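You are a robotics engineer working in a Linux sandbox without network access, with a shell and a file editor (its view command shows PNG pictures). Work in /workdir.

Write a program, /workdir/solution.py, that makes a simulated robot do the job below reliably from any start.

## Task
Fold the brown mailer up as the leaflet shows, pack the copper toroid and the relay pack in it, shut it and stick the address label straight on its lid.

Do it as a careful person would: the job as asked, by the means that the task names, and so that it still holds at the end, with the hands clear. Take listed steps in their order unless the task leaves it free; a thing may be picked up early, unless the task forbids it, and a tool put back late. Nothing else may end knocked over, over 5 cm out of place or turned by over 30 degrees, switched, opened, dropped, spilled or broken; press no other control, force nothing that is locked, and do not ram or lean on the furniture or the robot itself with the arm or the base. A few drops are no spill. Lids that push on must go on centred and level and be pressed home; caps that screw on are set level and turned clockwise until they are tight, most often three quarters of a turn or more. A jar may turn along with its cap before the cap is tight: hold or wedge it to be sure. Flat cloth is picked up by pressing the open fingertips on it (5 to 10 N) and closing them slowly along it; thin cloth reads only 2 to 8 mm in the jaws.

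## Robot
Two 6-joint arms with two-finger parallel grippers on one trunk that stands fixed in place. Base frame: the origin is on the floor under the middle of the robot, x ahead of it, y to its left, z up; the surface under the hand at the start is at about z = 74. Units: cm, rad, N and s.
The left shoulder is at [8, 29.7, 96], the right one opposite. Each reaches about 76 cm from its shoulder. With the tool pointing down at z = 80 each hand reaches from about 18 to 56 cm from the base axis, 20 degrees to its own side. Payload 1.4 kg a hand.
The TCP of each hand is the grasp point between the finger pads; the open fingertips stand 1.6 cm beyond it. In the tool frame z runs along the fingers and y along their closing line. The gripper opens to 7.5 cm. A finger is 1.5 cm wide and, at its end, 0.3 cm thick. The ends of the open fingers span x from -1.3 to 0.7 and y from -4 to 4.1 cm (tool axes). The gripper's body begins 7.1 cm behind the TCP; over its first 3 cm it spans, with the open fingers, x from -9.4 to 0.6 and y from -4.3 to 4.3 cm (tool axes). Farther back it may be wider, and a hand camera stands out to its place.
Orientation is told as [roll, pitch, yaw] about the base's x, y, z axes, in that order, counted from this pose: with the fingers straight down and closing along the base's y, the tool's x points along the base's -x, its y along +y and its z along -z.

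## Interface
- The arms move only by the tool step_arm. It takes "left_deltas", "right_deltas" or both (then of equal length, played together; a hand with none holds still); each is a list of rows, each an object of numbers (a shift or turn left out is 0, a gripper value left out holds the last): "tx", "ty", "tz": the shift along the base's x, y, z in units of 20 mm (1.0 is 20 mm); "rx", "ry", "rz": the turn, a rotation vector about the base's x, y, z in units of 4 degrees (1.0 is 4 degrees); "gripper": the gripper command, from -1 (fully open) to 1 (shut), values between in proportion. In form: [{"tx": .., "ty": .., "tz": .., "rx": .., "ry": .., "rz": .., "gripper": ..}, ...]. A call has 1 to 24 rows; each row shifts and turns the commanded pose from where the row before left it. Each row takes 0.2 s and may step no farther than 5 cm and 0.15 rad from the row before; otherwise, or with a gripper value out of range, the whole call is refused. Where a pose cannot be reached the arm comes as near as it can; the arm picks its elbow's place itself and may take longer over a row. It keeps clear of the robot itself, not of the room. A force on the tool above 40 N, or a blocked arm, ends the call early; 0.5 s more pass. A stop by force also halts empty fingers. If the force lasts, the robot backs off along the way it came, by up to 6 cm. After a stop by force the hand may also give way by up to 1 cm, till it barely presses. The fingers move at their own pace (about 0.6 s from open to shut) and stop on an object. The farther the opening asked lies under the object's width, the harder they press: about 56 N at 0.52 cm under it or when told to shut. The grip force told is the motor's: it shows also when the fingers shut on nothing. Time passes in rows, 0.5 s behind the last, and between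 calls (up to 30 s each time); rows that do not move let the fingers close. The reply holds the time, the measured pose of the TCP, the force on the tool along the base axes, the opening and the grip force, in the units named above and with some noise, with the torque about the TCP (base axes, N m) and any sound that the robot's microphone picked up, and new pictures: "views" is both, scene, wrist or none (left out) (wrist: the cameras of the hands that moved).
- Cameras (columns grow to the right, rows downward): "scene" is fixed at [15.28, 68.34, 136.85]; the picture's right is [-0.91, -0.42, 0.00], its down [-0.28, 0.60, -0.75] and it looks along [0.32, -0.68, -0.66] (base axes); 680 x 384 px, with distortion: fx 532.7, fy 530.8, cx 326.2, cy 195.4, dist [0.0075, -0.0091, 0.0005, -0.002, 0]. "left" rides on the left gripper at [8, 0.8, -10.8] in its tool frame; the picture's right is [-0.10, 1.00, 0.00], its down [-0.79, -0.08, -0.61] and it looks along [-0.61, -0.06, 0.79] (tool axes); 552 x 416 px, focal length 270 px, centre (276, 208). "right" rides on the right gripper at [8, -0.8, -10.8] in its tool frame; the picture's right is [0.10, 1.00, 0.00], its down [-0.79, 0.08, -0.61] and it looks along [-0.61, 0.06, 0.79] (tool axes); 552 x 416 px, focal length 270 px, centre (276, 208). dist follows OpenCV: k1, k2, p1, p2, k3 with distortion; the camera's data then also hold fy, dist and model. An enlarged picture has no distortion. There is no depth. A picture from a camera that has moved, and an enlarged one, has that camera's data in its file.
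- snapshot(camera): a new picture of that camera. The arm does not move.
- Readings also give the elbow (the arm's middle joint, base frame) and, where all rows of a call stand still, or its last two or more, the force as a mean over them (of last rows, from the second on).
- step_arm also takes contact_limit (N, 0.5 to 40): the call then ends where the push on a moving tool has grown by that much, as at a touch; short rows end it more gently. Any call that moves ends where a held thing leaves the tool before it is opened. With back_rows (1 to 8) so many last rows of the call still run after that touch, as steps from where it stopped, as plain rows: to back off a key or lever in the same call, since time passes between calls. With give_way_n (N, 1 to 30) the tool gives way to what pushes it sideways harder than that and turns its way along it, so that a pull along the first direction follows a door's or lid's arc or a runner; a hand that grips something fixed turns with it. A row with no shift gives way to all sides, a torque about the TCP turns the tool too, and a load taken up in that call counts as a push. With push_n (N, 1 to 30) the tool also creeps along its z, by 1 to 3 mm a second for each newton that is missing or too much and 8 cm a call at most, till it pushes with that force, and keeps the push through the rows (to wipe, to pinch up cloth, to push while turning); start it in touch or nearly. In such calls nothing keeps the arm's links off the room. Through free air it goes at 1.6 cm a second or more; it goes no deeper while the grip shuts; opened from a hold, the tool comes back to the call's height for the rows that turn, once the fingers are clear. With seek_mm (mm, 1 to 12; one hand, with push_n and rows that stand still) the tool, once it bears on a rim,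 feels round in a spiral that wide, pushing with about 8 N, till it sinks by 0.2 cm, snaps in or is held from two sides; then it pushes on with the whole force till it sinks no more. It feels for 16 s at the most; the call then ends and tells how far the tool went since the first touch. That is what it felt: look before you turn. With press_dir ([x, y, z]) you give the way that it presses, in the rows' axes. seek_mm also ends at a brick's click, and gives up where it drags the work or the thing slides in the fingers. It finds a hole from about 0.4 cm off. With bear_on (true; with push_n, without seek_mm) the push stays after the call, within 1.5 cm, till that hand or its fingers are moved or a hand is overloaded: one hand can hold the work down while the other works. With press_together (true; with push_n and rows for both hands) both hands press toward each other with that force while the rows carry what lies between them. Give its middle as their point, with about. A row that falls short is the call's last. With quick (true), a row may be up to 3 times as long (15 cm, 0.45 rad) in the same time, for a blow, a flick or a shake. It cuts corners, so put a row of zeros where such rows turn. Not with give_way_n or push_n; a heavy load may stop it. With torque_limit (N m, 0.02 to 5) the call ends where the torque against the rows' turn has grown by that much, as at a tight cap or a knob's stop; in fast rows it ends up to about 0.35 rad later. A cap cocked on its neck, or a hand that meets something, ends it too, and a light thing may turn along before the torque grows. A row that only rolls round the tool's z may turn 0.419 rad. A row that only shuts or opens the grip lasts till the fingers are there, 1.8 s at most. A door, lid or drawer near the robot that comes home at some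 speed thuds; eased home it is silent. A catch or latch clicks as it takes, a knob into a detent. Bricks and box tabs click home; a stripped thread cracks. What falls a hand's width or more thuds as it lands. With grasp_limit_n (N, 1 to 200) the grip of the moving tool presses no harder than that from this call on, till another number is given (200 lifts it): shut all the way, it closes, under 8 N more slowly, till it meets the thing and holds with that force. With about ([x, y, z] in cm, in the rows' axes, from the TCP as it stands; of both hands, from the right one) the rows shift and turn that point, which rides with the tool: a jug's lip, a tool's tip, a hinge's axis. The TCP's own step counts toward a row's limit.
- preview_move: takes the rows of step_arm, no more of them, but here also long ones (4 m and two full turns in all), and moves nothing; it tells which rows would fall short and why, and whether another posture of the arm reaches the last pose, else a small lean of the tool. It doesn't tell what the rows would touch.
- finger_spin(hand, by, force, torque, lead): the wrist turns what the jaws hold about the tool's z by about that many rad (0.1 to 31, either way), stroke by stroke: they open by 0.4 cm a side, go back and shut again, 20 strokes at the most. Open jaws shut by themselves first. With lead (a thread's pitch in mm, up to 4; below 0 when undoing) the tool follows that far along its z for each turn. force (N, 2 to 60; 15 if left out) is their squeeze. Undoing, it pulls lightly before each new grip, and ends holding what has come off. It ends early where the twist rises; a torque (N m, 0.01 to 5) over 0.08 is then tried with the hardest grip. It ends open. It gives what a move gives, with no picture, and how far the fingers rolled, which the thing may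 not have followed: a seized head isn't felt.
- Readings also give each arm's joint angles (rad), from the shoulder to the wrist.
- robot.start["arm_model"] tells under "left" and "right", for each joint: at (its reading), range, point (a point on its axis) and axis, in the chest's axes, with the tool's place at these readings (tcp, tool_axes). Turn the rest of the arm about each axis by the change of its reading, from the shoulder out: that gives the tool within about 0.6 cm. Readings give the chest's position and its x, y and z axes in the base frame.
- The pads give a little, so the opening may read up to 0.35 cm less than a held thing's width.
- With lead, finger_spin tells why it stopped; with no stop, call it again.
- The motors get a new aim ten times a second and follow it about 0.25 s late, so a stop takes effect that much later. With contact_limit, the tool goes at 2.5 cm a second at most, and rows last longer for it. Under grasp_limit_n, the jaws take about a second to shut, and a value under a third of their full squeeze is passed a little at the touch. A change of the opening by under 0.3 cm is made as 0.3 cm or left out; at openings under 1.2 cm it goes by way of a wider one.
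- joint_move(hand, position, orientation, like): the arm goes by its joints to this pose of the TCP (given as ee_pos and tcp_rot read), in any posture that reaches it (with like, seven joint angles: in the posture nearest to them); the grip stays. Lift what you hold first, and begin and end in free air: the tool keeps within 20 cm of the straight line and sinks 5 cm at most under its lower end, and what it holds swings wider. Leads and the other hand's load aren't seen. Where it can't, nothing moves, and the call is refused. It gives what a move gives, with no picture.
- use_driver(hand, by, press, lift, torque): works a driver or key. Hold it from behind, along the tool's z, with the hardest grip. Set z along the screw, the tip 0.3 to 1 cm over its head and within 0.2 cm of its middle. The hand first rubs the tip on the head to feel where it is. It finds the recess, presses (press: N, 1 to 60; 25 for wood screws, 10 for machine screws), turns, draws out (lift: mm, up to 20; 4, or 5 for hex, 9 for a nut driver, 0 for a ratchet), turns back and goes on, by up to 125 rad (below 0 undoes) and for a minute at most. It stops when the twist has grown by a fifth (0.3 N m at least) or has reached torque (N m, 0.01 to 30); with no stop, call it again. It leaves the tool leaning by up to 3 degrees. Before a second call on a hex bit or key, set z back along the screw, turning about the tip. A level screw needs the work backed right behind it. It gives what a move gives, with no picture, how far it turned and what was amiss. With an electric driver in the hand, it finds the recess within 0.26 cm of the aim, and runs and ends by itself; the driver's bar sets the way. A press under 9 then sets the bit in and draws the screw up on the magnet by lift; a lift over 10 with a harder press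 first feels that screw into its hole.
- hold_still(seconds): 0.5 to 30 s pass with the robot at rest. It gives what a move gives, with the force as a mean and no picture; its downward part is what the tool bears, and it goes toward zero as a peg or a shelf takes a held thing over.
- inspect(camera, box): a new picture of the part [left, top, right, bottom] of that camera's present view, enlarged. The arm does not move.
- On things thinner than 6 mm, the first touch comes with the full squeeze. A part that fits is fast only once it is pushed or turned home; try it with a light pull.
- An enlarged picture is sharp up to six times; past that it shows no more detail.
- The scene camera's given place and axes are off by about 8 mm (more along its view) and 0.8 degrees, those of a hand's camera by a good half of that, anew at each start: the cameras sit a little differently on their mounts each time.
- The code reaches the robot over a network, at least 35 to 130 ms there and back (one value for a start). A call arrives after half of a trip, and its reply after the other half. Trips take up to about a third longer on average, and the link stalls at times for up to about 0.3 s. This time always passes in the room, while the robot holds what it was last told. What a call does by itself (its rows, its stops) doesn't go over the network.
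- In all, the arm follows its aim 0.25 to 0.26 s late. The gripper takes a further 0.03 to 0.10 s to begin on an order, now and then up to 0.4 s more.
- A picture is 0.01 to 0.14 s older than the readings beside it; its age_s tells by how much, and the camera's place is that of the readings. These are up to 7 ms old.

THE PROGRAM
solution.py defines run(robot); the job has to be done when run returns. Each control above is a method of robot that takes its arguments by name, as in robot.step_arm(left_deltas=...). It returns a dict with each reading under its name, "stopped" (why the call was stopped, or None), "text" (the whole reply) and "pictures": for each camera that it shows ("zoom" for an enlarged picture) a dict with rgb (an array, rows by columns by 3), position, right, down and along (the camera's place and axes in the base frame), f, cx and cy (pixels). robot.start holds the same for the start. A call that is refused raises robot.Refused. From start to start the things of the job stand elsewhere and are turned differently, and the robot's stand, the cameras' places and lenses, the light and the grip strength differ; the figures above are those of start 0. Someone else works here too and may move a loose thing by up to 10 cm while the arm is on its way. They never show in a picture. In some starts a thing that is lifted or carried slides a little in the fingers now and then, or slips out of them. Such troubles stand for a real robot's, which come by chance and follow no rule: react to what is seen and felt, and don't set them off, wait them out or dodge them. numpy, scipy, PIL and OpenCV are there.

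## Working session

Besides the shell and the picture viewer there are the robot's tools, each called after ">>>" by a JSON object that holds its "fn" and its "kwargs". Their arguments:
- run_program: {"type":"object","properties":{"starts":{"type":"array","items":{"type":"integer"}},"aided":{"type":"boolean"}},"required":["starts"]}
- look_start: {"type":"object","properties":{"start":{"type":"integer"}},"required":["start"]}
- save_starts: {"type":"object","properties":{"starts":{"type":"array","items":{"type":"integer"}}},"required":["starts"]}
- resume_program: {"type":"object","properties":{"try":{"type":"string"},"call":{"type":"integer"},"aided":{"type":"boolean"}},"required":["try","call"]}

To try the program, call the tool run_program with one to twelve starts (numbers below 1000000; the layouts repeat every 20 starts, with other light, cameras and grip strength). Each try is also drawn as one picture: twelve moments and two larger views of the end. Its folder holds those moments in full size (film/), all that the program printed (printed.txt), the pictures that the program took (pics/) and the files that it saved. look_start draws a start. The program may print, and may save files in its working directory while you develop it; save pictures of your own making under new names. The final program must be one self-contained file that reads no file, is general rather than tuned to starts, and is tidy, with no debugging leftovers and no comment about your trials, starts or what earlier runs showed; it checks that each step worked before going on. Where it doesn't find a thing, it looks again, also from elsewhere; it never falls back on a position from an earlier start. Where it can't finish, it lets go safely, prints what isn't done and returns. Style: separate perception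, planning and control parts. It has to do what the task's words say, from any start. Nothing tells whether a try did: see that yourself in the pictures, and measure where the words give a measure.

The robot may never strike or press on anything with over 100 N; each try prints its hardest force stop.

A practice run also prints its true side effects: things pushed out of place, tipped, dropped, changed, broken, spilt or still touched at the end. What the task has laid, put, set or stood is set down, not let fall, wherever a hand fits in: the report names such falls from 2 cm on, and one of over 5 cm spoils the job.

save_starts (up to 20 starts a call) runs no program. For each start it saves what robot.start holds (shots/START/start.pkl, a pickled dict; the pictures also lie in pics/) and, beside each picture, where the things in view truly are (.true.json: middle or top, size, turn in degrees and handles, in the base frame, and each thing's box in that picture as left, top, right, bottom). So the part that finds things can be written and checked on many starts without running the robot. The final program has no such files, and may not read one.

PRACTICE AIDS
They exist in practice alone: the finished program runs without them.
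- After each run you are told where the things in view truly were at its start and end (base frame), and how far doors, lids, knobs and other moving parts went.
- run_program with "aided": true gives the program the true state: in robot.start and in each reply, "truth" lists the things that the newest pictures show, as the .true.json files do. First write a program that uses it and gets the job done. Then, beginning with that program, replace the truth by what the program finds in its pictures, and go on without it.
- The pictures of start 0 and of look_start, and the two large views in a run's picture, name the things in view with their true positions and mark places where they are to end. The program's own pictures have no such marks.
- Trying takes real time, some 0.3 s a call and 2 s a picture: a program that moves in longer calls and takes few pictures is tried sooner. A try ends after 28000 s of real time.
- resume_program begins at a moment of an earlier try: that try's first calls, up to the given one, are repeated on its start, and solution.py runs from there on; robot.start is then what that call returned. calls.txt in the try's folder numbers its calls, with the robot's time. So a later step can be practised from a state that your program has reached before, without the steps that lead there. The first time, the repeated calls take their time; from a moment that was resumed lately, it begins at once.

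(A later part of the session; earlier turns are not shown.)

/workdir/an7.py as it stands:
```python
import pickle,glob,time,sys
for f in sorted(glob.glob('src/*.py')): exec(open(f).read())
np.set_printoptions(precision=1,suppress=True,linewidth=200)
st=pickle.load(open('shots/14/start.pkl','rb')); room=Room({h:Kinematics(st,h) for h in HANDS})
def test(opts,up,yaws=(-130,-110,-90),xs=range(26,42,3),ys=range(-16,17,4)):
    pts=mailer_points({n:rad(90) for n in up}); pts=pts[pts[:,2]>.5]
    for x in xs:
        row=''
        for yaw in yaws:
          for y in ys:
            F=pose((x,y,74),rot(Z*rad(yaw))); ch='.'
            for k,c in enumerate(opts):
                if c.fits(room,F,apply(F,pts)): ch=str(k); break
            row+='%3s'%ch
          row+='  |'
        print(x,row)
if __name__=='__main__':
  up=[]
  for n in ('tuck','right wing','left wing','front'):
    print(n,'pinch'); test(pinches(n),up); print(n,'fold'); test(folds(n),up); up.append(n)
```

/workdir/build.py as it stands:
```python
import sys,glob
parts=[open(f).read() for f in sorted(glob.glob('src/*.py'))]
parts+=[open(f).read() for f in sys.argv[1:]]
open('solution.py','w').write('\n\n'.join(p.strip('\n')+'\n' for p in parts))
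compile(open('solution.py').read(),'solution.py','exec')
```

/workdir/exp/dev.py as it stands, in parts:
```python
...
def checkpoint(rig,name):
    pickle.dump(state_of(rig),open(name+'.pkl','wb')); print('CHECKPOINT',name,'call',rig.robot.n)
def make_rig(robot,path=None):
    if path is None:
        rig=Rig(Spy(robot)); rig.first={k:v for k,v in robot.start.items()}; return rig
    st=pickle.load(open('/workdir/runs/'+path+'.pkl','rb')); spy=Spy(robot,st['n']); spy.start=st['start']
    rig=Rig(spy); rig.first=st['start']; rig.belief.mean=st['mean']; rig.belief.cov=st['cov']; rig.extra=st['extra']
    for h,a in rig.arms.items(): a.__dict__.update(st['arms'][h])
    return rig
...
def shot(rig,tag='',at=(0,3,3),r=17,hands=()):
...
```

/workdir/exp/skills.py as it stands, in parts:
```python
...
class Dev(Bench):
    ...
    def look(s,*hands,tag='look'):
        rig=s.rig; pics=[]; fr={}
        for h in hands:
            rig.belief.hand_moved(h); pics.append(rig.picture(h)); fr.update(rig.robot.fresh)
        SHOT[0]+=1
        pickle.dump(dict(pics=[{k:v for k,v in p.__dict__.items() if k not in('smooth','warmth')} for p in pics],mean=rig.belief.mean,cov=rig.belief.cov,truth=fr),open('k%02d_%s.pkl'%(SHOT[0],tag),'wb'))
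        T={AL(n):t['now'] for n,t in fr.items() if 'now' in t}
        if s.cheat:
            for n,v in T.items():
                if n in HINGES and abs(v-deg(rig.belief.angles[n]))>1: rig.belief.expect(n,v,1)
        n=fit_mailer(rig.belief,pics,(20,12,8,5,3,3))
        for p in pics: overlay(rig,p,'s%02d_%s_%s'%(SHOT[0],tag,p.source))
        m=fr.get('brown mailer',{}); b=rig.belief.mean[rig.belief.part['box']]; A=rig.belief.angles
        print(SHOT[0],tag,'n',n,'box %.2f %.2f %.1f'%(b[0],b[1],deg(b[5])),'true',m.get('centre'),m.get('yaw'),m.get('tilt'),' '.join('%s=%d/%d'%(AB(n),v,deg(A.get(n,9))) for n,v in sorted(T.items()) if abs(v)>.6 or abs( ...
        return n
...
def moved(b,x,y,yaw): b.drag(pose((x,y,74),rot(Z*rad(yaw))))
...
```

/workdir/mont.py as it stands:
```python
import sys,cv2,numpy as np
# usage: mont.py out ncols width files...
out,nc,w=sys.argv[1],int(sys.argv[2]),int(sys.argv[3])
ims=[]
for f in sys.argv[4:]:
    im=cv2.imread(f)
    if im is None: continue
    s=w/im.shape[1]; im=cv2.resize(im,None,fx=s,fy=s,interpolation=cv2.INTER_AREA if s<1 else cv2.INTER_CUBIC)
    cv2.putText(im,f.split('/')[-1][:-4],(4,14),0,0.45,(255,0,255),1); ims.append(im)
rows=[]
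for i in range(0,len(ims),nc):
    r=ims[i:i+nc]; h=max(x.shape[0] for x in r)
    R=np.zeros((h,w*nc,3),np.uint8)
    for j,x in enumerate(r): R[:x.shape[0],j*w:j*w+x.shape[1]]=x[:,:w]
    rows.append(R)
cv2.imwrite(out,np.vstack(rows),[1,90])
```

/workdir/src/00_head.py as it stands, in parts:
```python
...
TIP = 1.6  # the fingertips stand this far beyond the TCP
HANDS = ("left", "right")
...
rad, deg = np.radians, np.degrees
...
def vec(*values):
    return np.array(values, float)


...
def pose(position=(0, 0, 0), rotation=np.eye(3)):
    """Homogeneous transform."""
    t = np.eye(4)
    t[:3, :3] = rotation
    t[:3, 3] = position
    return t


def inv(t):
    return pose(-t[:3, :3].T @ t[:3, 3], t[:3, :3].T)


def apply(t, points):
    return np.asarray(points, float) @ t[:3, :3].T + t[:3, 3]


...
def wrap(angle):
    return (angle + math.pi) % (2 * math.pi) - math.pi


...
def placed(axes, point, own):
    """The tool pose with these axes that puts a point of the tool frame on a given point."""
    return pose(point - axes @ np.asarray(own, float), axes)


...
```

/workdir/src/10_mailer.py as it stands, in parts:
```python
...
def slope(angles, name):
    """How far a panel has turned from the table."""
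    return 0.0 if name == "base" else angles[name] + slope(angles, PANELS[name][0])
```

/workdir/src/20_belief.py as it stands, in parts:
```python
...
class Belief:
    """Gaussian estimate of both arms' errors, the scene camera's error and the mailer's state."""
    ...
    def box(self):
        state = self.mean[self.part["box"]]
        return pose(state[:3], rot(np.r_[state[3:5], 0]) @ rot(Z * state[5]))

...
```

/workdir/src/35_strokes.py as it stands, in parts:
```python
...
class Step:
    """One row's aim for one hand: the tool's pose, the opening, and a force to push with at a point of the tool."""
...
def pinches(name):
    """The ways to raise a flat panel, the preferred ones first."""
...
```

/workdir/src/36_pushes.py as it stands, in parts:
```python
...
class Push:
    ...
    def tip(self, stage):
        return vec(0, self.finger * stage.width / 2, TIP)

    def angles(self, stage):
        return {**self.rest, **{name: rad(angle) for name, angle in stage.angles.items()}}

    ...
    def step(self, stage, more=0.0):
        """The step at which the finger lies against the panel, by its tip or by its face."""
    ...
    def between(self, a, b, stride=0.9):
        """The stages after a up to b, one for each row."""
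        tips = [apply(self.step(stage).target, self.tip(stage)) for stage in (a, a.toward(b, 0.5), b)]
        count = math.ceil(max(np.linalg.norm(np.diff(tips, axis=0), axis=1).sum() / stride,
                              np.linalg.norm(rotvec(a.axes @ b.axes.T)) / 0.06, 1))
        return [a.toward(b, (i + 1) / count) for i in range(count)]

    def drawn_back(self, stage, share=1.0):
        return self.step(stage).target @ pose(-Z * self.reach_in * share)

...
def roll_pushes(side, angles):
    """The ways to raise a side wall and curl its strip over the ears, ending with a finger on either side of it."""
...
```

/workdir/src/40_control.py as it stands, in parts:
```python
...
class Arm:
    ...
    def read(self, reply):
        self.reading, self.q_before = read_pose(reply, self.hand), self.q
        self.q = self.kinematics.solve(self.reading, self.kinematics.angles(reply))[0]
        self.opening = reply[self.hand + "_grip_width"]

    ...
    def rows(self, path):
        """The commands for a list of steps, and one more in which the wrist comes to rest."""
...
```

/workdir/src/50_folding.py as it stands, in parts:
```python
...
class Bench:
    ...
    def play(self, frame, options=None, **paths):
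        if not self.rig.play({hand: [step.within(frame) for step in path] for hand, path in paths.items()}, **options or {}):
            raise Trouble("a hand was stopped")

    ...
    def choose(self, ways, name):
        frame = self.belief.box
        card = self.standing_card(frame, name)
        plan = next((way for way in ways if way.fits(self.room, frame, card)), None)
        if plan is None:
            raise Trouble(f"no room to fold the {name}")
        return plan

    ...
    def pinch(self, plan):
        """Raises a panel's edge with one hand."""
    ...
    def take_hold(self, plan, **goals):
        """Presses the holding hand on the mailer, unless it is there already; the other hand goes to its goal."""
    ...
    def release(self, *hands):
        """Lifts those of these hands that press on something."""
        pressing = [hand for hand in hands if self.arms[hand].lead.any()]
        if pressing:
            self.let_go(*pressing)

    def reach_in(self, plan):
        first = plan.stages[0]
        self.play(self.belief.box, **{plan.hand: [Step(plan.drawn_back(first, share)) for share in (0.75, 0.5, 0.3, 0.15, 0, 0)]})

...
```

```bash
cd /workdir && cat > exp/e39.py <<'E'
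def run(robot):
    rig=make_rig(robot,'067_start14/left_ears'); b=Dev(rig); A=lambda:rig.belief.angles
    moved(b,38.5,-1,-91); checkpoint(rig,'moved')
    side='right'; n=side+' inner'
    for k in range(4):
        if slope(A(),n)>rad(15): break
        b.pinch(b.choose(pinches(n),n))
    checkpoint(rig,'raised')
    plan=b.choose(roll_pushes(side,A()),n); F=rig.belief.box
    b.take_hold(plan,**{side:F@plan.drawn_back(plan.stages[0])}); b.reach_in(plan)
    for a,c in zip(plan.stages,plan.stages[1:]):
        path=[plan.step(s) for s in plan.between(a,c,.7)]; b.play(F,**{side:path})
        print(vec(*c.angles.values()),'lag',apply(path[-1].target,plan.tip(c))-b.tip(side,F,plan.tip(c)),'w',rig.arms[side].opening); shot(rig,'r',(8,0,4),9,(side,))
    last=path[-1]; checkpoint(rig,'curled')
    tool=placed(c.axes,vec(8.5,0,1.3),(0,0,TIP))
    b.play(F,dict(grasp_limit_n=15),**{side:[Step(tool,0)]*7}); print('w',rig.arms[side].opening,rig.reply[side+'_finger_force']); shot(rig,'squeezed',(8,0,4),9,(side,))
    b.play(F,dict(grasp_limit_n=200),**{side:[Step(tool,3)]*3+[Step(tool@pose(-Z*k)) for k in (1,3,5,7,8)]}); shot(rig,'open',(8,0,4),9,(side,))
    b.release(*HANDS); b.look(*HANDS); checkpoint(rig,'rolled')
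E
python3 build.py exp/dev.py exp/skills.py exp/e39.py
```

```text
(no output)
```

>>> {"fn": "resume_program", "kwargs": {"try": "067_start14", "call": 215, "aided": true}}

```text
start 14: the program ran to its end; ended at 419 s after 74 calls; force stops 0; side effects: order right front ear is still touched; picture: runs/068_start14/film.png
truly, at the start (base frame, cm): brown mailer middle [38.2, 2.4, 74.1], turned -85.0 degrees; copper toroid middle [48.5, 26.3, 74.8], turned 20.0 degrees; brown mailer inside top [38.6, 2.4, 74.3], turned -85.0 degrees; relay pack middle [32.5, 27.2, 74.8], turned -124.0 degrees; address label middle [57.9, -29.0, 81.6], turned -109.0 degrees; brown mailer left wall top middle [36.9, 17.1, 74.1], turned to -0.0 degrees (shut 90.0, open 0.0); brown mailer left inner wall middle [36.7, 20.1, 74.1], turned to -0.0 degrees (shut 90.0, open 0.0); brown mailer left outer wall middle [37.2, 14.0, 74.1], turned to -0.0 degrees (shut 90.0, open 0.0); brown mailer right front ear middle [32.0, -8.7, 74.1], turned to -0.0 degrees (shut 90.0, open 0.0); brown mailer left front ear middle [30.2, 12.1, 74.1], turned to -0.0 degrees (shut 90.0, open 0.0); brown mailer front wall middle [31.0, 1.7, 74.1], turned to 0.0 degrees (shut 90.0, open 0.0); brown mailer left back ear middle [44.5, 13.4, 74.1], turned to 0.0 degrees (shut 90.0, open 0.0); brown mailer right outer wall middle [39.3, -9.2, 74.1], turned to -0.0 degrees (shut 90.0, open 0.0); brown mailer right wall top middle [39.5, -12.4, 74.1], turned to -0.0 degrees (shut 90.0, open 0.0); brown mailer right inner wall middle [39.8, -15.4, 74.1], turned to -0.0 degrees (shut 90.0, open 0.0); brown mailer left lid wing middle [51.8, 13.3, 74.1], turned to 0.0 degrees (shut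 90.0, open 0.0)
truly, at the end (base frame, cm): brown mailer middle [39.6, 0.6, 77.7], turned -92.0 degrees; copper toroid middle [48.5, 26.3, 74.8], turned 20.0 degrees; relay pack middle [32.5, 27.2, 74.8], turned -124.0 degrees; address label middle [57.9, -29.0, 81.6], turned -109.0 degrees; brown mailer right front ear middle [39.4, -7.9, 82.2], turned to 89.4 degrees (shut 90.0, open 0.0); brown mailer back wall middle [45.3, 0.4, 74.2], turned to 49.5 degrees (shut 90.0, open 0.0); brown mailer left back ear middle [45.5, 9.0, 76.1], turned to 87.2 degrees (shut 90.0, open 0.0); brown mailer right outer wall middle [39.2, -11.0, 77.7], turned to 1.1 degrees (shut 90.0, open 0.0); brown mailer right wall top middle [39.1, -14.1, 77.7], turned to -0.6 degrees (shut 90.0, open 0.0); brown mailer left front ear middle [40.0, 9.3, 82.2], turned to 83.4 degrees (shut 90.0, open 0.0); brown mailer front wall middle [38.2, 0.7, 83.4], turned to 75.7 degrees (shut 90.0, open 0.0); brown mailer right back ear middle [44.8, -8.3, 76.1], turned to 83.6 degrees (shut 90.0, open 0.0); brown mailer lid middle [52.5, 0.2, 74.2], turned to 0.1 degrees (shut 90.0, open 0.0); brown mailer left outer wall middle [40.0, 12.3, 77.7], turned to 1.2 degrees (shut 90.0, open 0.0); brown mailer right inner wall middle [39.6, -17.1, 78.3], turned to 16.6 degrees (shut 90.0, open 0.0); brown mailer left lid wing middle [52.8, 9.9, 74.2], turned to 0.1 degrees (shut 90.0, open 0.0)
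truly, parts that move: brown mailer left wall top turns from 90 (shut) to 0 (open) degrees: -0 at the start, -0 to 1.1 on the way, 0.7 at the end; brown mailer left inner wall turns from 90 (shut) to 0 (open) degrees: -0 at the start, -0.1 to -0 on the way, -0.1 at the end; brown mailer left outer wall turns from 90 (shut) to 0 (open) degrees: -0 at the start, -0.1 to 5.2 on the way, 1.2 at the end; brown mailer right front ear turns from 90 (shut) to 0 (open) degrees: -0 at the start, -1.1 to 156.3 on the way, 89.4 at the end; brown mailer left front ear turns from 90 (shut) to 0 (open) degrees: -0 at the start, -1 to 154.2 on the way, 83.4 at the end; brown mailer front wall turns from 90 (shut) to 0 (open) degrees: 0 at the start, 0 to 92.7 on the way, 75.7 at the end; brown mailer left back ear turns from 90 (shut) to 0 (open) degrees: 0 at the start, -1.1 to 153.9 on the way, 87.2 at the end; brown mailer right outer wall turns from 90 (shut) to 0 (open) degrees: -0 at the start, -0.3 to 3.5 on the way, 1.1 at the end
-90.0 7 back=50/50 front=71/70 lid=-1/0 rbe=89/88 rfe=89/89 ri=8/6 rt=1/1 rg=-1/-1 tuck=1/2 t 358.9
4 look n 3 box 44.86 -1.05 -88.8 true [39.4, -1.1, 74.1] -90.0 0 back=52/52 front=71/70 lid=-1/0 rbe=89/88 rfe=89/89 ri=8/8 rt=1/1 rg=-1/-1 tuck=1/2 t 360.9
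   rolled right inner right true 42.9 w 4.99 roll 30.0 up [ 0.02 -0.    1.  ] hold None
5 look n 2 box 44.77 -0.81 -87.5 true [39.9, -0.5, 75.7] -91.0 19 back=47/47 front=71/70 lid=-1/0 rbe=89/88 rfe=89/89 ri=16/13 rg=-1/-1 tuck=1/2 t 371.2
6 look n 0 box 44.77 -0.81 -87.5 true [40.5, 0.7, 77.7] -97.0 50 back=51/51 front=71/70 lt=0/1 lid=-1/0 rbe=89/88 rfe=89/89 ri=16/16 t 373.1
   rolled right inner right true 16.6 w 0.0 roll 30.0 up [ 0.02 -0.    1.  ] hold None
7 look n 0 box 44.77 -0.81 -87.5 true [40.5, 0.7, 77.7] -97.0 50 back=51/51 front=71/70 lt=0/1 lid=-1/0 rbe=89/88 rfe=89/89 ri=16/16 t 384.1
CHECKPOINT raised call 250
[15.1  15.57 10.38] lag [ 0.3   0.14 -0.  ] w 0.0
8 r [39.7, 0.7, 77.2] -96.0 42 bw=41 fw=75 lbe=87 lfe=85 low=4 lwt=0 rbe=89 riw=16 row=2
[45.   15.57 10.38] lag [ 0.32  0.21 -0.09] w 0.0
9 r [39.7, 0.7, 77.2] -96.0 42 bw=41 fw=75 lbe=87 lfe=85 low=4 rbe=89 rfe=89 riw=16 row=2
[68.   15.57 10.38] lag [0.39 0.36 0.12] w 0.0
10 r [39.7, 0.7, 77.2] -96.0 42 bw=41 fw=75 lbe=87 lfe=85 low=4 rbe=89 rfe=89 riw=16 row=3
[92.   16.77 11.18] lag [0.28 0.66 0.03] w 0.0
11 r [39.7, 0.7, 77.2] -96.0 42 bw=41 fw=75 lbe=87 lfe=85 low=4 rbe=89 rfe=89 row=3
[96. 33. 22.] lag [0.12 0.73 0.57] w 2.96
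12 r [39.7, 0.7, 77.2] -96.0 42 bw=41 fw=75 lbe=87 lfe=85 low=4 rbe=89 rfe=89 row=3
[96. 51. 34.] lag [0.03 0.89 0.49] w 5.8
13 r [39.7, 0.7, 77.2] -96.0 42 bw=41 fw=75 lbe=87 lfe=85 low=4 rbe=89 rfe=89 row=3
[94. 69. 46.] lag [-0.86  0.95  0.79] w 5.22
14 r [39.7, 0.7, 77.2] -96.0 42 bw=41 lbe=87 lfe=85 low=4 rbe=89 rfe=89 riw=16 row=3
[92. 87. 58.] lag [-1.03  0.68  0.34] w 3.8
15 r [39.7, 0.7, 77.2] -96.0 42 bw=41 lbe=87 lfe=85 low=4 rbe=89 rfe=89 riw=16 row=3
[90. 90. 75.] lag [-0.75  0.36  0.12] w 2.32
16 r [39.7, 0.7, 77.2] -96.0 42 bw=41 lbe=87 lfe=85 low=4 rbe=75 rfe=89 riw=16 row=3
CHECKPOINT curled call 280
w 0.52 15.2
17 squeezed [39.7, 0.7, 77.2] -96.0 42 bw=42 fw=75 lbe=87 lfe=84 low=5 rbe=88 rfe=89 row=2
18 open [39.7, 0.7, 77.2] -96.0 42 bw=41 fw=75 lbe=87 lfe=84 low=5 rbe=83 rfe=89 riw=16 row=2
19 look n 13 box 43.89 -0.11 -86.2 true [39.6, 0.6, 77.7] -92.0 50 back=49/48 front=75/75 lfe=83/83 lo=1/1 lt=0/1 lid=0/-1 rbe=83/84 rfe=89/89 ri=16/16 ro=1/1 t 418.4
CHECKPOINT rolled call 289
```

```bash
cd /workdir && head -12 runs/068_start14/printed.txt | cut -c1-280; ls runs/068_start14/film; python3 mont.py v/a.jpg 2 650 runs/068_start14/s01_look_left.png runs/068_start14/s02_look_right.png runs/068_start14/s03_look_right.png runs/068_start14/s04_look_right.png runs/068_start14/s08_r.png runs/068_start14/film/03*.png
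```

```text
1 look n 17 box 44.82 -1.24 -89.5 true [39.8, -1.3, 74.2] -89.0 0 lbe=87/87 lfe=86/86 lt=0/1 rbe=89/88 rfe=89/89 rg=-1/-1 t 340.0
CHECKPOINT moved call 221
2 look n 4 box 44.82 -1.27 -89.5 true [39.4, -1.3, 74.9] -90.0 9 back=64/64 front=71/70 rbe=89/88 rfe=89/89 rg=-1/-1 tuck=1/2 t 343.9
   tilt -0.7 w 6.96 f 12.0 drift -0.02 [1.0, -0.1, 22.4] -0.1 0.11
   rolled right inner right true 30.5 w 5.54 roll 30.0 up [ 0.02 -0.    1.  ] hold None
3 look n 5 box 44.85 -1.18 -88.4 true [39.5, -1.1, 74.7] -90.0 7 back=50/50 front=71/70 lid=-1/0 rbe=89/88 rfe=89/89 ri=8/6 rt=1/1 rg=-1/-1 tuck=1/2 t 358.9
4 look n 3 box 44.86 -1.05 -88.8 true [39.4, -1.1, 74.1] -90.0 0 back=52/52 front=71/70 lid=-1/0 rbe=89/88 rfe=89/89 ri=8/8 rt=1/1 rg=-1/-1 tuck=1/2 t 360.9
   rolled right inner right true 42.9 w 4.99 roll 30.0 up [ 0.02 -0.    1.  ] hold None
5 look n 2 box 44.77 -0.81 -87.5 true [39.9, -0.5, 75.7] -91.0 19 back=47/47 front=71/70 lid=-1/0 rbe=89/88 rfe=89/89 ri=16/13 rg=-1/-1 tuck=1/2 t 371.2
6 look n 0 box 44.77 -0.81 -87.5 true [40.5, 0.7, 77.7] -97.0 50 back=51/51 front=71/70 lt=0/1 lid=-1/0 rbe=89/88 rfe=89/89 ri=16/16 t 373.1
   rolled right inner right true 16.6 w 0.0 roll 30.0 up [ 0.02 -0.    1.  ] hold None
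7 look n 0 box 44.77 -0.81 -87.5 true [40.5, 0.7, 77.7] -97.0 50 back=51/51 front=71/70 lt=0/1 lid=-1/0 rbe=89/88 rfe=89/89 ri=16/16 t 384.1
00_206s.png
01_217s.png
02_241s.png
03_254s.png
04_267s.png
05_283s.png
06_316s.png
07_334s.png
08_352s.png
09_371s.png
10_414s.png
11_419s.png
```

View /workdir/v/a.jpg

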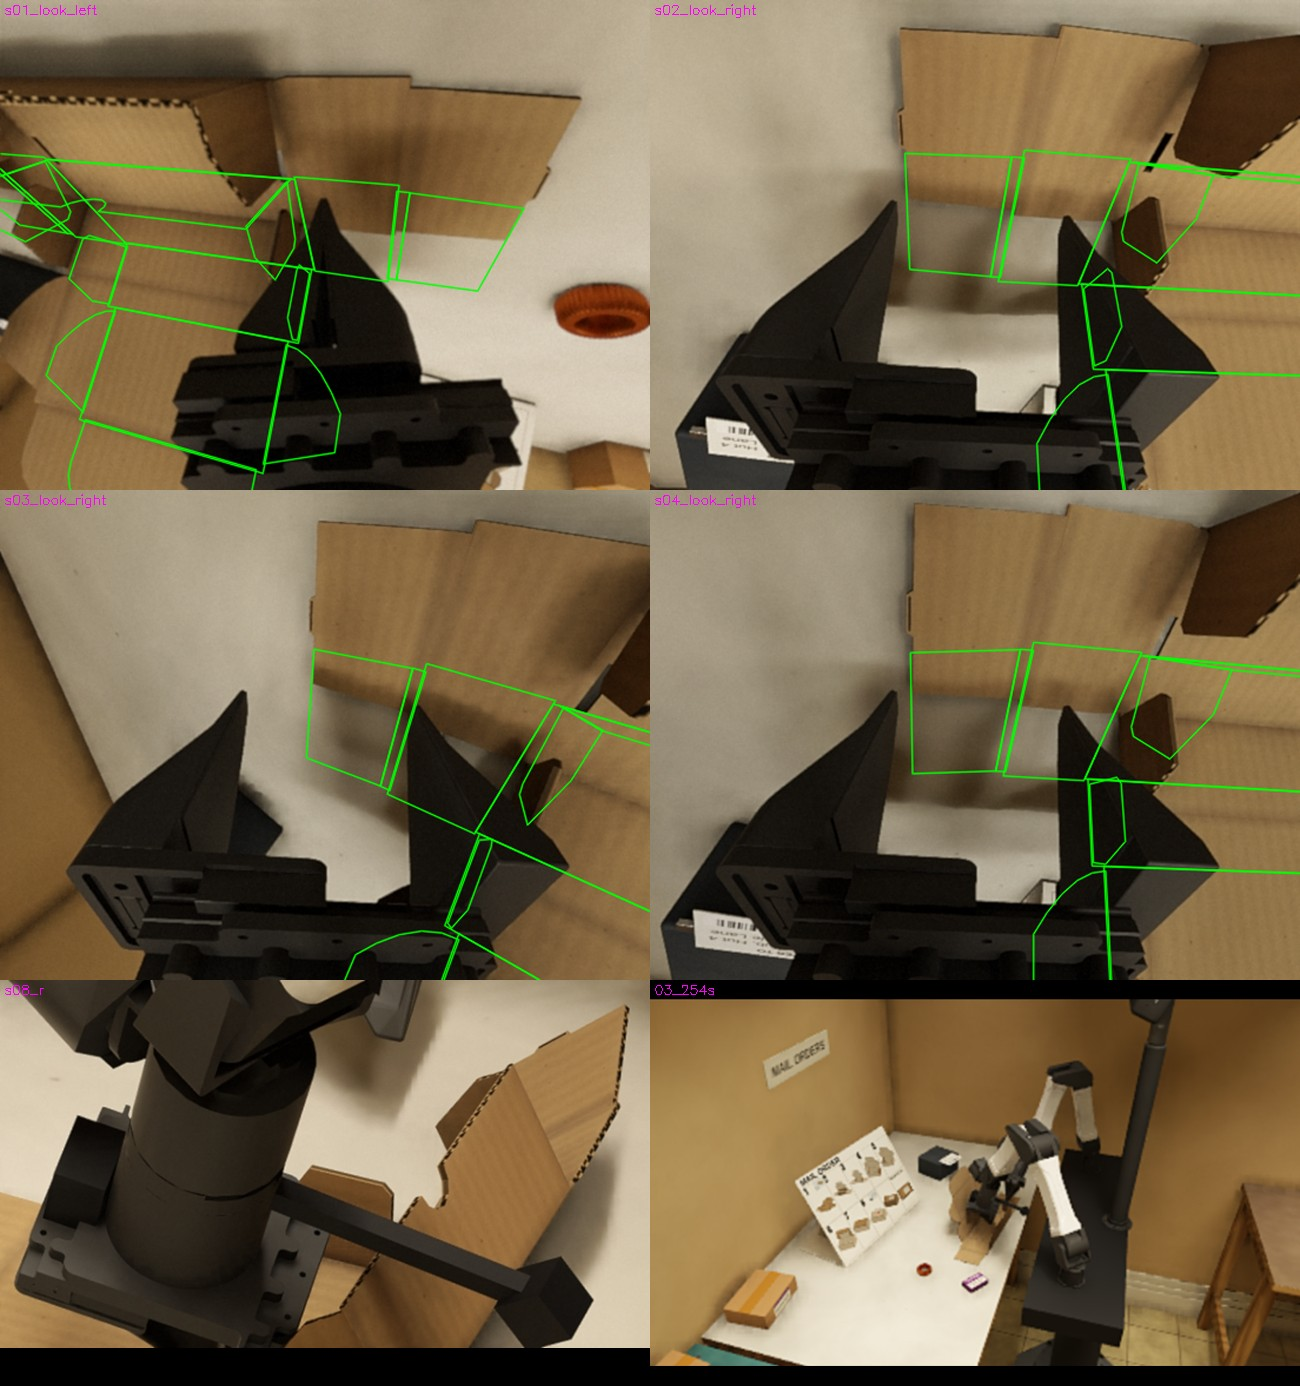

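```bash
cd /workdir && cat > an14.py <<'E'
from an7 import *
k=pickle.load(open('runs/068_start14/k01_look.pkl','rb')); b=Belief(); print(k['mean'][b.part['box']],np.sqrt(np.diag(k['cov']))[b.part['box']])
k=pickle.load(open('runs/067_start14/left_ears.pkl','rb')); print(k['mean'][b.part['box']],np.sqrt(np.diag(k['cov']))[b.part['box']]);print(k['mean'][:56])
E
python3 an14.py; sed -n 214,224p runs/068_start14/calls.txt | cut -c1-200
```

```text
[43.7 -0.3 74.  -0.  -0.  -1.6] [0.6 0.6 0.  0.  0.  0.1]
[35.1 -1.6 74.  -0.  -0.  -1.7] [0.1 0.1 0.  0.  0.  0. ]
[-0.3  0.3  0.6  0.1 -1.2 -0.5  0.3  0.2 -0.2 -0.   0.2  0.4  0.  -0.3  0.6  0.6 -0.6 -0.5 -0.2 -0.1 -0.4  0.1  1.4  0.3  0.6  0.8 -1.1  0.1  0.2  0.1 -0.   0.4  0.6 -0.7  0.5 -0.2 -0.7  0.2  0.3
 -0.7  0.2 -0.2  0.4  0.1 -1.  -0.8 -0.1  0.4 -0.  -0.3  0.8  0.6 -1.2 -0.5 -0.9  0.1]
214 327.1 s snapshot
215 327.2 s snapshot
216 333.6 s step_arm
217 336.9 s step_arm
218 338.1 s step_arm
219 340.0 s step_arm
220 340.0 s snapshot
221 340.1 s snapshot
222 343.9 s step_arm
223 343.9 s snapshot
224 345.5 s step_arm
```

```bash
cd /workdir && cat > exp/e40.py <<'E'
def run(robot):
    rig=make_rig(robot,'067_start14/left_ears'); b=Dev(rig); A=lambda:rig.belief.angles
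    send=rig.send
    def spy(rows,**o):
        r=send(rows,**o)
        for h in HANDS:
            a=rig.arms[h]; print(h,len(rows[h]),'tip',apply(a.tool,[0,0,TIP]),'aim',apply(a.goal,[0,0,TIP]),'cmd-read',apply(a.command,[0,0,TIP])-apply(a.reading,[0,0,TIP]),'up',-a.tool[:3,2],'sent-q',deg(a.sent-a.q).round(1),rig.reply[h+'_wrist_force'])
        shot(rig,'d'); return r
    rig.send=spy
    moved(b,38.5,-1,-91)
E
python3 build.py exp/dev.py exp/skills.py exp/e40.py
```

```text
(no output)
```

>>> {"fn": "resume_program", "kwargs": {"try": "067_start14", "call": 215, "aided": true}}

```text
start 14: the program ran to its end; ended at 341 s after 10 calls; force stops 0; side effects: none; picture: runs/069_start14/film.png
truly, at the start (base frame, cm): brown mailer middle [38.2, 2.4, 74.1], turned -85.0 degrees; copper toroid middle [48.5, 26.3, 74.8], turned 20.0 degrees; brown mailer inside top [38.6, 2.4, 74.3], turned -85.0 degrees; relay pack middle [32.5, 27.2, 74.8], turned -124.0 degrees; address label middle [57.9, -29.0, 81.6], turned -109.0 degrees; brown mailer left wall top middle [36.9, 17.1, 74.1], turned to -0.0 degrees (shut 90.0, open 0.0); brown mailer left inner wall middle [36.7, 20.1, 74.1], turned to -0.0 degrees (shut 90.0, open 0.0); brown mailer left outer wall middle [37.2, 14.0, 74.1], turned to -0.0 degrees (shut 90.0, open 0.0); brown mailer right front ear middle [32.0, -8.7, 74.1], turned to -0.0 degrees (shut 90.0, open 0.0); brown mailer left front ear middle [30.2, 12.1, 74.1], turned to -0.0 degrees (shut 90.0, open 0.0); brown mailer front wall middle [31.0, 1.7, 74.1], turned to 0.0 degrees (shut 90.0, open 0.0); brown mailer left back ear middle [44.5, 13.4, 74.1], turned to 0.0 degrees (shut 90.0, open 0.0); brown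 mailer right outer wall middle [39.3, -9.2, 74.1], turned to -0.0 degrees (shut 90.0, open 0.0); brown mailer right wall top middle [39.5, -12.4, 74.1], turned to -0.0 degrees (shut 90.0, open 0.0); brown mailer right inner wall middle [39.8, -15.4, 74.1], turned to -0.0 degrees (shut 90.0, open 0.0); brown mailer left lid wing middle [51.8, 13.3, 74.1], turned to 0.0 degrees (shut 90.0, open 0.0)
truly, at the end (base frame, cm): brown mailer middle [39.8, -1.2, 74.1], turned -89.0 degrees; copper toroid middle [48.5, 26.3, 74.8], turned 20.0 degrees; brown mailer inside top [40.2, -1.2, 74.3], turned -89.0 degrees; relay pack middle [32.5, 27.2, 74.8], turned -124.0 degrees; address label middle [57.9, -29.0, 81.6], turned -109.0 degrees; brown mailer right front ear middle [36.4, -9.8, 77.3], turned to 89.4 degrees (shut 90.0, open 0.0); brown mailer left front ear middle [36.2, 7.3, 77.3], turned to 86.7 degrees (shut 90.0, open 0.0); brown mailer left outer wall middle [39.7, 10.4, 74.2], turned to 0.0 degrees (shut 90.0, open 0.0); brown mailer right outer wall middle [40.0, -12.9, 74.2], turned to 0.0 degrees (shut 90.0, open 0.0); brown mailer left wall top middle [39.6, 13.6, 74.2], turned to 0.7 degrees (shut 90.0, open 0.0); brown mailer left back ear middle [43.6, 7.4, 77.4], turned to 87.4 degrees (shut 90.0, open 0.0); brown mailer right back ear middle [43.9, -9.7, 77.4], turned to 89.0 degrees (shut 90.0, open 0.0); brown mailer right wall top middle [40.1, -16.0, 74.2], turned to 0.6 degrees (shut 90.0, open 0.0); brown mailer left inner wall middle [39.6, 16.6, 74.2], turned to -0.1 degrees (shut 90.0, open 0.0); brown mailer right inner wall middle [40.1, -19.1, 74.2], turned to -0.0 degrees (shut 90.0, open 0.0); brown mailer left lid wing middle [48.6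, 8.6, 83.1], turned to 0.1 degrees (shut 90.0, open 0.0)
truly, parts that move: brown mailer left wall top turns from 90 (shut) to 0 (open) degrees: -0 at the start, -0 to 1.1 on the way, 0.7 at the end; brown mailer left inner wall turns from 90 (shut) to 0 (open) degrees: -0 at the start, -0.1 to -0 on the way, -0.1 at the end; brown mailer left outer wall turns from 90 (shut) to 0 (open) degrees: -0 at the start, -0 to 0.2 on the way, 0 at the end; brown mailer right front ear turns from 90 (shut) to 0 (open) degrees: -0 at the start, -0 to 89.6 on the way, 89.4 at the end; brown mailer left front ear turns from 90 (shut) to 0 (open) degrees: -0 at the start, -0 to 86.9 on the way, 86.7 at the end; brown mailer front wall turns from 90 (shut) to 0 (open) degrees: 0 at the start, 0 to 71.5 on the way, 71.5 at the end; brown mailer left back ear turns from 90 (shut) to 0 (open) degrees: 0 at the start, 0 to 87.5 on the way, 87.4 at the end; brown mailer right outer wall turns from 90 (shut) to 0 (open) degrees: -0 at the start, -0 to 0.2 on the way, 0 at the end
left 24 tip [37.27  9.13 75.96] aim [37.17  9.12 75.96] cmd-read [-0.43  0.23 -0.79] up [-0.26  0.25  0.93] sent-q [ 0.3  0.9  0.7 -0.7  0.6  0.2] [1.4, 0.1, 2.5]
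right 24 tip [ 34.33 -12.35  75.73] aim [ 34.48 -12.34  76.  ] cmd-read [-0.24 -0.14 -0.45] up [-0.26 -0.25  0.93] sent-q [ 0.   0.7  0.2 -0.2  0.2  0.3] [1.6, -0.9, 1.5]
1 d [35.3, -1.7, 74.1] -97.0 0 lbe=87 lfe=86 lwt=1 rbe=89 rfe=89
left 13 tip [37.91  9.68 74.27] aim [39.2   9.71 74.34] cmd-read [ 0.92  2.55 -2.28] up [-0.2   0.26  0.95] sent-q [-1.2  3.3  0.  -2.1  5.7 -2. ] [-8.9, -0.6, 12.7]
right 13 tip [ 35.34 -12.2   74.33] aim [ 38.71 -11.62  74.34] cmd-read [ 3.57 -1.07 -1.99] up [-0.13 -0.24  0.96] sent-q [-0.9  3.9 -1.  -8.1  5.4 -1.5] [-10.0, -2.7, 17.8]
2 d [35.9, -1.5, 74.1] -96.0 0 lbe=87 lfe=86 lwt=1 rbe=89 rfe=89
left 3 tip [42.02 11.04 74.44] aim [39.21  9.76 74.3 ] cmd-read [ 0.87  0.8  -0.68] up [-0.35  0.19  0.91] sent-q [-0.6  1.5 -0.8 -1.1  1.9 -1.1] [-6.0, 1.4, 4.9]
right 3 tip [ 46.33 -11.85  76.82] aim [ 38.85 -11.78  74.23] cmd-read [ 1.18 -0.23  0.13] up [-0.51 -0.22  0.83] sent-q [-0.3  0.7 -0.7 -1.9  1.  -1. ] [-4.0, 0.1, 1.3]
3 d [40.4, -0.6, 74.1] -93.0 0 lbe=87 lfe=86 lwt=0 rbe=89 rfe=89 rlw=-1
left 6 tip [39.    9.95 77.03] aim [39.25  9.82 77.27] cmd-read [ 0.73 -0.51  1.22] up [-0.24  0.25  0.94] sent-q [-0.  -1.2 -1.   0.5 -0.6 -0.3] [-0.2, 0.2, -3.9]
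right 6 tip [ 38.96 -11.95  77.2 ] aim [ 38.86 -11.9   77.22] cmd-read [0.37 0.48 0.96] up [-0.25 -0.24  0.94] sent-q [ 0.1 -1.1 -0.6  0.6 -0.9 -0.1] [-0.1, 0.5, -5.4]
4 d [39.8, -1.2, 74.1] -89.0 0 lbe=87 lfe=86 lwt=0 rbe=89 rfe=89
5 look n 15 box 43.75 -1.20 -89.3 true [39.8, -1.2, 74.1] -89.0 0 lbe=87/87 lfe=86/86 lt=0/1 rbe=89/88 rfe=89/89 t 340.3
```

```bash
cd /workdir
python3 - <<'E'
p='exp/skills.py'; s=open(p).read()
s=s.replace("""        if s.cheat:
""","""        if s.cheat:
            m=fr.get('brown mailer'); i=rig.belief.part['box']; b=rig.belief.mean[i]
            if m and (np.linalg.norm(b[:2]-m['centre'][:2])>.6 or abs(wrap(b[5]-rad(m['yaw'])))>rad(3)):
                print('   CHEAT box',b[:2],deg(b[5]).round(1)); rig.belief.mean[i[[0,1,5]]]=[*m['centre'][:2],rad(m['yaw'])]
""")
open(p,'w').write(s)
E
python3 build.py exp/dev.py exp/skills.py exp/e39.py
```

```text
(no output)
```

>>> {"fn": "resume_program", "kwargs": {"try": "067_start14", "call": 215, "aided": true}}

```text
start 14: the program ran to its end; ended at 407 s after 65 calls; force stops 0; side effects: none; picture: runs/070_start14/film.png
truly, at the start (base frame, cm): brown mailer middle [38.2, 2.4, 74.1], turned -85.0 degrees; copper toroid middle [48.5, 26.3, 74.8], turned 20.0 degrees; brown mailer inside top [38.6, 2.4, 74.3], turned -85.0 degrees; relay pack middle [32.5, 27.2, 74.8], turned -124.0 degrees; address label middle [57.9, -29.0, 81.6], turned -109.0 degrees; brown mailer left wall top middle [36.9, 17.1, 74.1], turned to -0.0 degrees (shut 90.0, open 0.0); brown mailer left inner wall middle [36.7, 20.1, 74.1], turned to -0.0 degrees (shut 90.0, open 0.0); brown mailer left outer wall middle [37.2, 14.0, 74.1], turned to -0.0 degrees (shut 90.0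, open 0.0); brown mailer right front ear middle [32.0, -8.7, 74.1], turned to -0.0 degrees (shut 90.0, open 0.0); brown mailer left front ear middle [30.2, 12.1, 74.1], turned to -0.0 degrees (shut 90.0, open 0.0); brown mailer front wall middle [31.0, 1.7, 74.1], turned to 0.0 degrees (shut 90.0, open 0.0); brown mailer left back ear middle [44.5, 13.4, 74.1], turned to 0.0 degrees (shut 90.0, open 0.0); brown mailer right outer wall middle [39.3, -9.2, 74.1], turned to -0.0 degrees (shut 90.0, open 0.0); brown mailer right wall top middle [39.5, -12.4, 74.1], turned to -0.0 degrees (shut 90.0, open 0.0); brown mailer right inner wall middle [39.8, -15.4, 74.1], turned to -0.0 degrees (shut 90.0, open 0.0); brown mailer left lid wing middle [51.8, 13.3, 74.1], turned to 0.0 degrees (shut 90.0, open 0.0)
truly, at the end (base frame, cm): brown mailer middle [39.5, -0.6, 74.1], turned -90.0 degrees; copper toroid middle [48.5, 26.3, 74.8], turned 20.0 degrees; brown mailer inside top [39.9, -0.6, 74.3], turned -90.0 degrees; relay pack middle [32.5, 27.2, 74.8], turned -124.0 degrees; address label middle [57.9, -29.0, 81.6], turned -109.0 degrees; brown mailer right inner wall middle [39.4, -10.7, 80.6], turned to 72.6 degrees (shut 90.0, open 0.0); brown mailer left front ear middle [36.0, 8.0, 77.3], turned to 86.5 degrees (shut 90.0, open 0.0); brown mailer left back ear middle [43.4, 7.9, 77.4], turned to 87.2 degrees (shut 90.0, open 0.0); brown mailer front wall middle [34.0, -0.6, 76.8], turned to 70.8 degrees (shut 90.0, open 0.0); brown mailer right front ear middle [35.8, -9.2, 77.3], turned to 86.5 degrees (shut 90.0, open 0.0); brown mailer right wall top middle [39.4, -13.0, 78.9], turned to 24.2 degrees (shut 90.0, open 0.0); brown mailer back wall middle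 [45.2, -0.7, 76.7], turned to 65.8 degrees (shut 90.0, open 0.0); brown mailer left outer wall middle [39.6, 11.0, 74.2], turned to 0.1 degrees (shut 90.0, open 0.0); brown mailer right outer wall middle [39.4, -11.2, 76.4], turned to 52.1 degrees (shut 90.0, open 0.0); brown mailer right back ear middle [43.3, -9.2, 77.4], turned to 88.2 degrees (shut 90.0, open 0.0); brown mailer lid middle [48.2, -0.7, 83.2], turned to -0.5 degrees (shut 90.0, open 0.0)
truly, parts that move: brown mailer left wall top turns from 90 (shut) to 0 (open) degrees: -0 at the start, -0 to 1 on the way, 0.7 at the end; brown mailer left inner wall turns from 90 (shut) to 0 (open) degrees: -0 at the start, -0.1 to -0 on the way, -0.1 at the end; brown mailer left outer wall turns from 90 (shut) to 0 (open) degrees: -0 at the start, -0 to 0.2 on the way, 0.1 at the end; brown mailer right front ear turns from 90 (shut) to 0 (open) degrees: -0 at the start, -0 to 108.3 on the way, 86.5 at the end; brown mailer left front ear turns from 90 (shut) to 0 (open) degrees: -0 at the start, -0 to 86.9 on the way, 86.5 at the end; brown mailer front wall turns from 90 (shut) to 0 (open) degrees: 0 at the start, 0 to 71.5 on the way, 70.8 at the end; brown mailer left back ear turns from 90 (shut) to 0 (open) degrees: 0 at the start, 0 to 87.5 on the way, 87.2 at the end; brown mailer right outer wall turns from 90 (shut) to 0 (open) degrees: -0 at the start, -0.3 to 96 on the way, 52.1 at the end
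/-1 tuck=1/2 t 343.7
   tilt -0.7 w 6.93 f 10.3 drift 0.06 [0.6, 0.2, 23.8] -0.01 0.19
   rolled right inner right true 27.9 w 5.57 roll 30.0 up [ 0.02 -0.    1.  ] hold None
3 look n 38 box 39.30 -1.00 -90.4 true [39.5, -1.0, 74.2] -90.0 0 back=65/65 front=71/71 rbe=89/89 rfe=89/89 ri=7/9 rt=1/1 rg=-1/-1 tuck=1/2 t 357.5
4 look n 26 box 39.37 -1.06 -90.5 true [39.5, -1.0, 74.2] -90.0 0 back=65/65 front=71/71 rbe=89/89 rfe=89/89 ri=7/7 rt=1/0 rg=-1/-1 tuck=1/2 t 359.6
   rolled right inner right true 38.9 w 5.42 roll 30.0 up [ 0.02 -0.    1.  ] hold None
5 look n 36 box 39.19 -0.69 -90.4 true [39.5, -0.7, 74.2] -91.0 0 back=65/65 front=71/71 rbe=89/89 rfe=89/89 ri=13/14 rt=1/1 rg=-1/-1 tuck=1/2 t 369.4
CHECKPOINT raised call 241
[15.1  15.16 10.11] lag [-0.01  0.19  0.25] w 0.0
6 r [39.5, -0.7, 74.1] -91.0 0 bw=65 fw=71 lbe=87 lfe=86 lwt=0 rbe=89 rfe=89 riw=28 row=9 rwt=8
[45.   15.16 10.11] lag [-0.12 -0.12 -0.02] w 0.0
7 r [39.5, -0.7, 74.1] -91.0 0 bw=65 fw=71 lbe=87 lfe=86 rbe=89 rfe=89 riw=31 rlw=-1 row=38 rwt=10
[68.   15.16 10.11] lag [-0.26  0.11  0.34] w 0.0
8 r [39.5, -0.7, 74.1] -91.0 0 bw=65 fw=71 lbe=87 lfe=86 rbe=89 rfe=89 riw=28 rlw=-1 row=62 rwt=9
[92.   16.36 10.91] lag [-0.03  0.03 -0.13] w 0.0
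9 r [39.5, -0.7, 74.1] -91.0 0 bw=65 fw=71 lbe=87 lfe=86 rbe=90 rfe=90 riw=24 rlw=-1 row=90 rwt=7
[96. 33. 22.] lag [ 0.13 -0.03 -0.1 ] w 2.99
10 r [39.5, -0.7, 74.1] -91.0 0 bw=65 fw=71 lbe=87 lfe=86 rbe=104 rfe=108 riw=40 rlw=-1 row=96 rwt=18
[96. 51. 34.] lag [ 0.27 -0.11 -0.23] w 5.77
11 r [39.5, -0.7, 74.1] -91.0 0 bw=65 fw=70 lbe=87 lfe=86 rbe=103 rfe=106 riw=65 rlw=-1 row=95 rwt=22
[94. 69. 46.] lag [-0.37 -0.07 -0.1 ] w 5.16
12 r [39.5, -0.7, 74.1] -91.0 0 bw=65 fw=70 lbe=87 lfe=86 rbe=95 rfe=97 riw=98 rlw=-1 row=92 rwt=22
[92. 87. 58.] lag [-0.49  0.04  0.03] w 3.71
13 r [39.5, -0.7, 74.1] -91.0 0 bw=65 fw=70 lbe=87 lfe=86 lwt=0 rbe=89 rfe=89 riw=131 row=89 rwt=19
[90. 90. 75.] lag [-0.   -0.02 -0.4 ] w 2.15
14 r [39.5, -0.6, 74.1] -91.0 0 bw=65 fw=70 lbe=87 lfe=86 lwt=0 rbe=90 rfe=90 riw=130 row=90 rwt=32
CHECKPOINT curled call 271
w 1.01 14.4
15 squeezed [39.5, -0.6, 74.1] -90.0 0 bw=65 fw=70 lbe=87 lfe=86 lwt=0 rbe=90 rfe=90 riw=124 row=90 rwt=53
16 open [39.5, -0.6, 74.1] -90.0 0 bw=65 fw=70 lbe=87 lfe=86 lwt=0 rbe=88 rfe=86 riw=72 row=52 rwt=24
17 look n 103 box 39.29 -0.68 -90.5 true [39.5, -0.6, 74.1] -90.0 0 back=65/65 front=70/71 lbe=87/87 lfe=86/86 rbe=88/89 rfe=86/86 ri=72/72 ro=52/51 rt=24/24 t 406.6
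CHECKPOINT rolled call 280
```

```bash
cd /workdir && cat > exp/e41.py <<'E'
def run(robot):
    rig=make_rig(robot,'070_start14/curled'); b=Dev(rig); A=lambda:rig.belief.angles; side='right'; F=rig.belief.box
    ax=(inv(F)@rig.arms[side].goal)[:3,:3]
    tool=lambda z:placed(ax,vec(8.5,0,z),(0,0,TIP))
    def rep(t): print('w',rig.arms[side].opening,rig.reply[side+'_finger_force'],rig.reply[side+'_wrist_force'],'tip',b.tip(side,F)); shot(rig,t,(8,0,4),7,(side,))
    b.play(F,dict(grasp_limit_n=15),**{side:[Step(tool(2.0),0)]*7}); rep('sq')
    for z,f in ((1.8,4),(1.6,8),(1.4,12),(1.2,16)):
        b.play(F,**{side:[Step(tool(z),0,-Z*f)]*3}); rep('down%d'%f)
    b.play(F,**{side:[Step(tool(1.2),0,-Z*6)]*1+[Step(tool(1.2),3,-Z*6)]*3+[Step(tool(1.2)@pose(-Z*k)) for k in (1,3,5,7,8)]}); rep('open')
    b.release(*HANDS); b.look(*HANDS); checkpoint(rig,'rolled')
E
python3 build.py exp/dev.py exp/skills.py exp/e41.py
```

```text
(no output)
```

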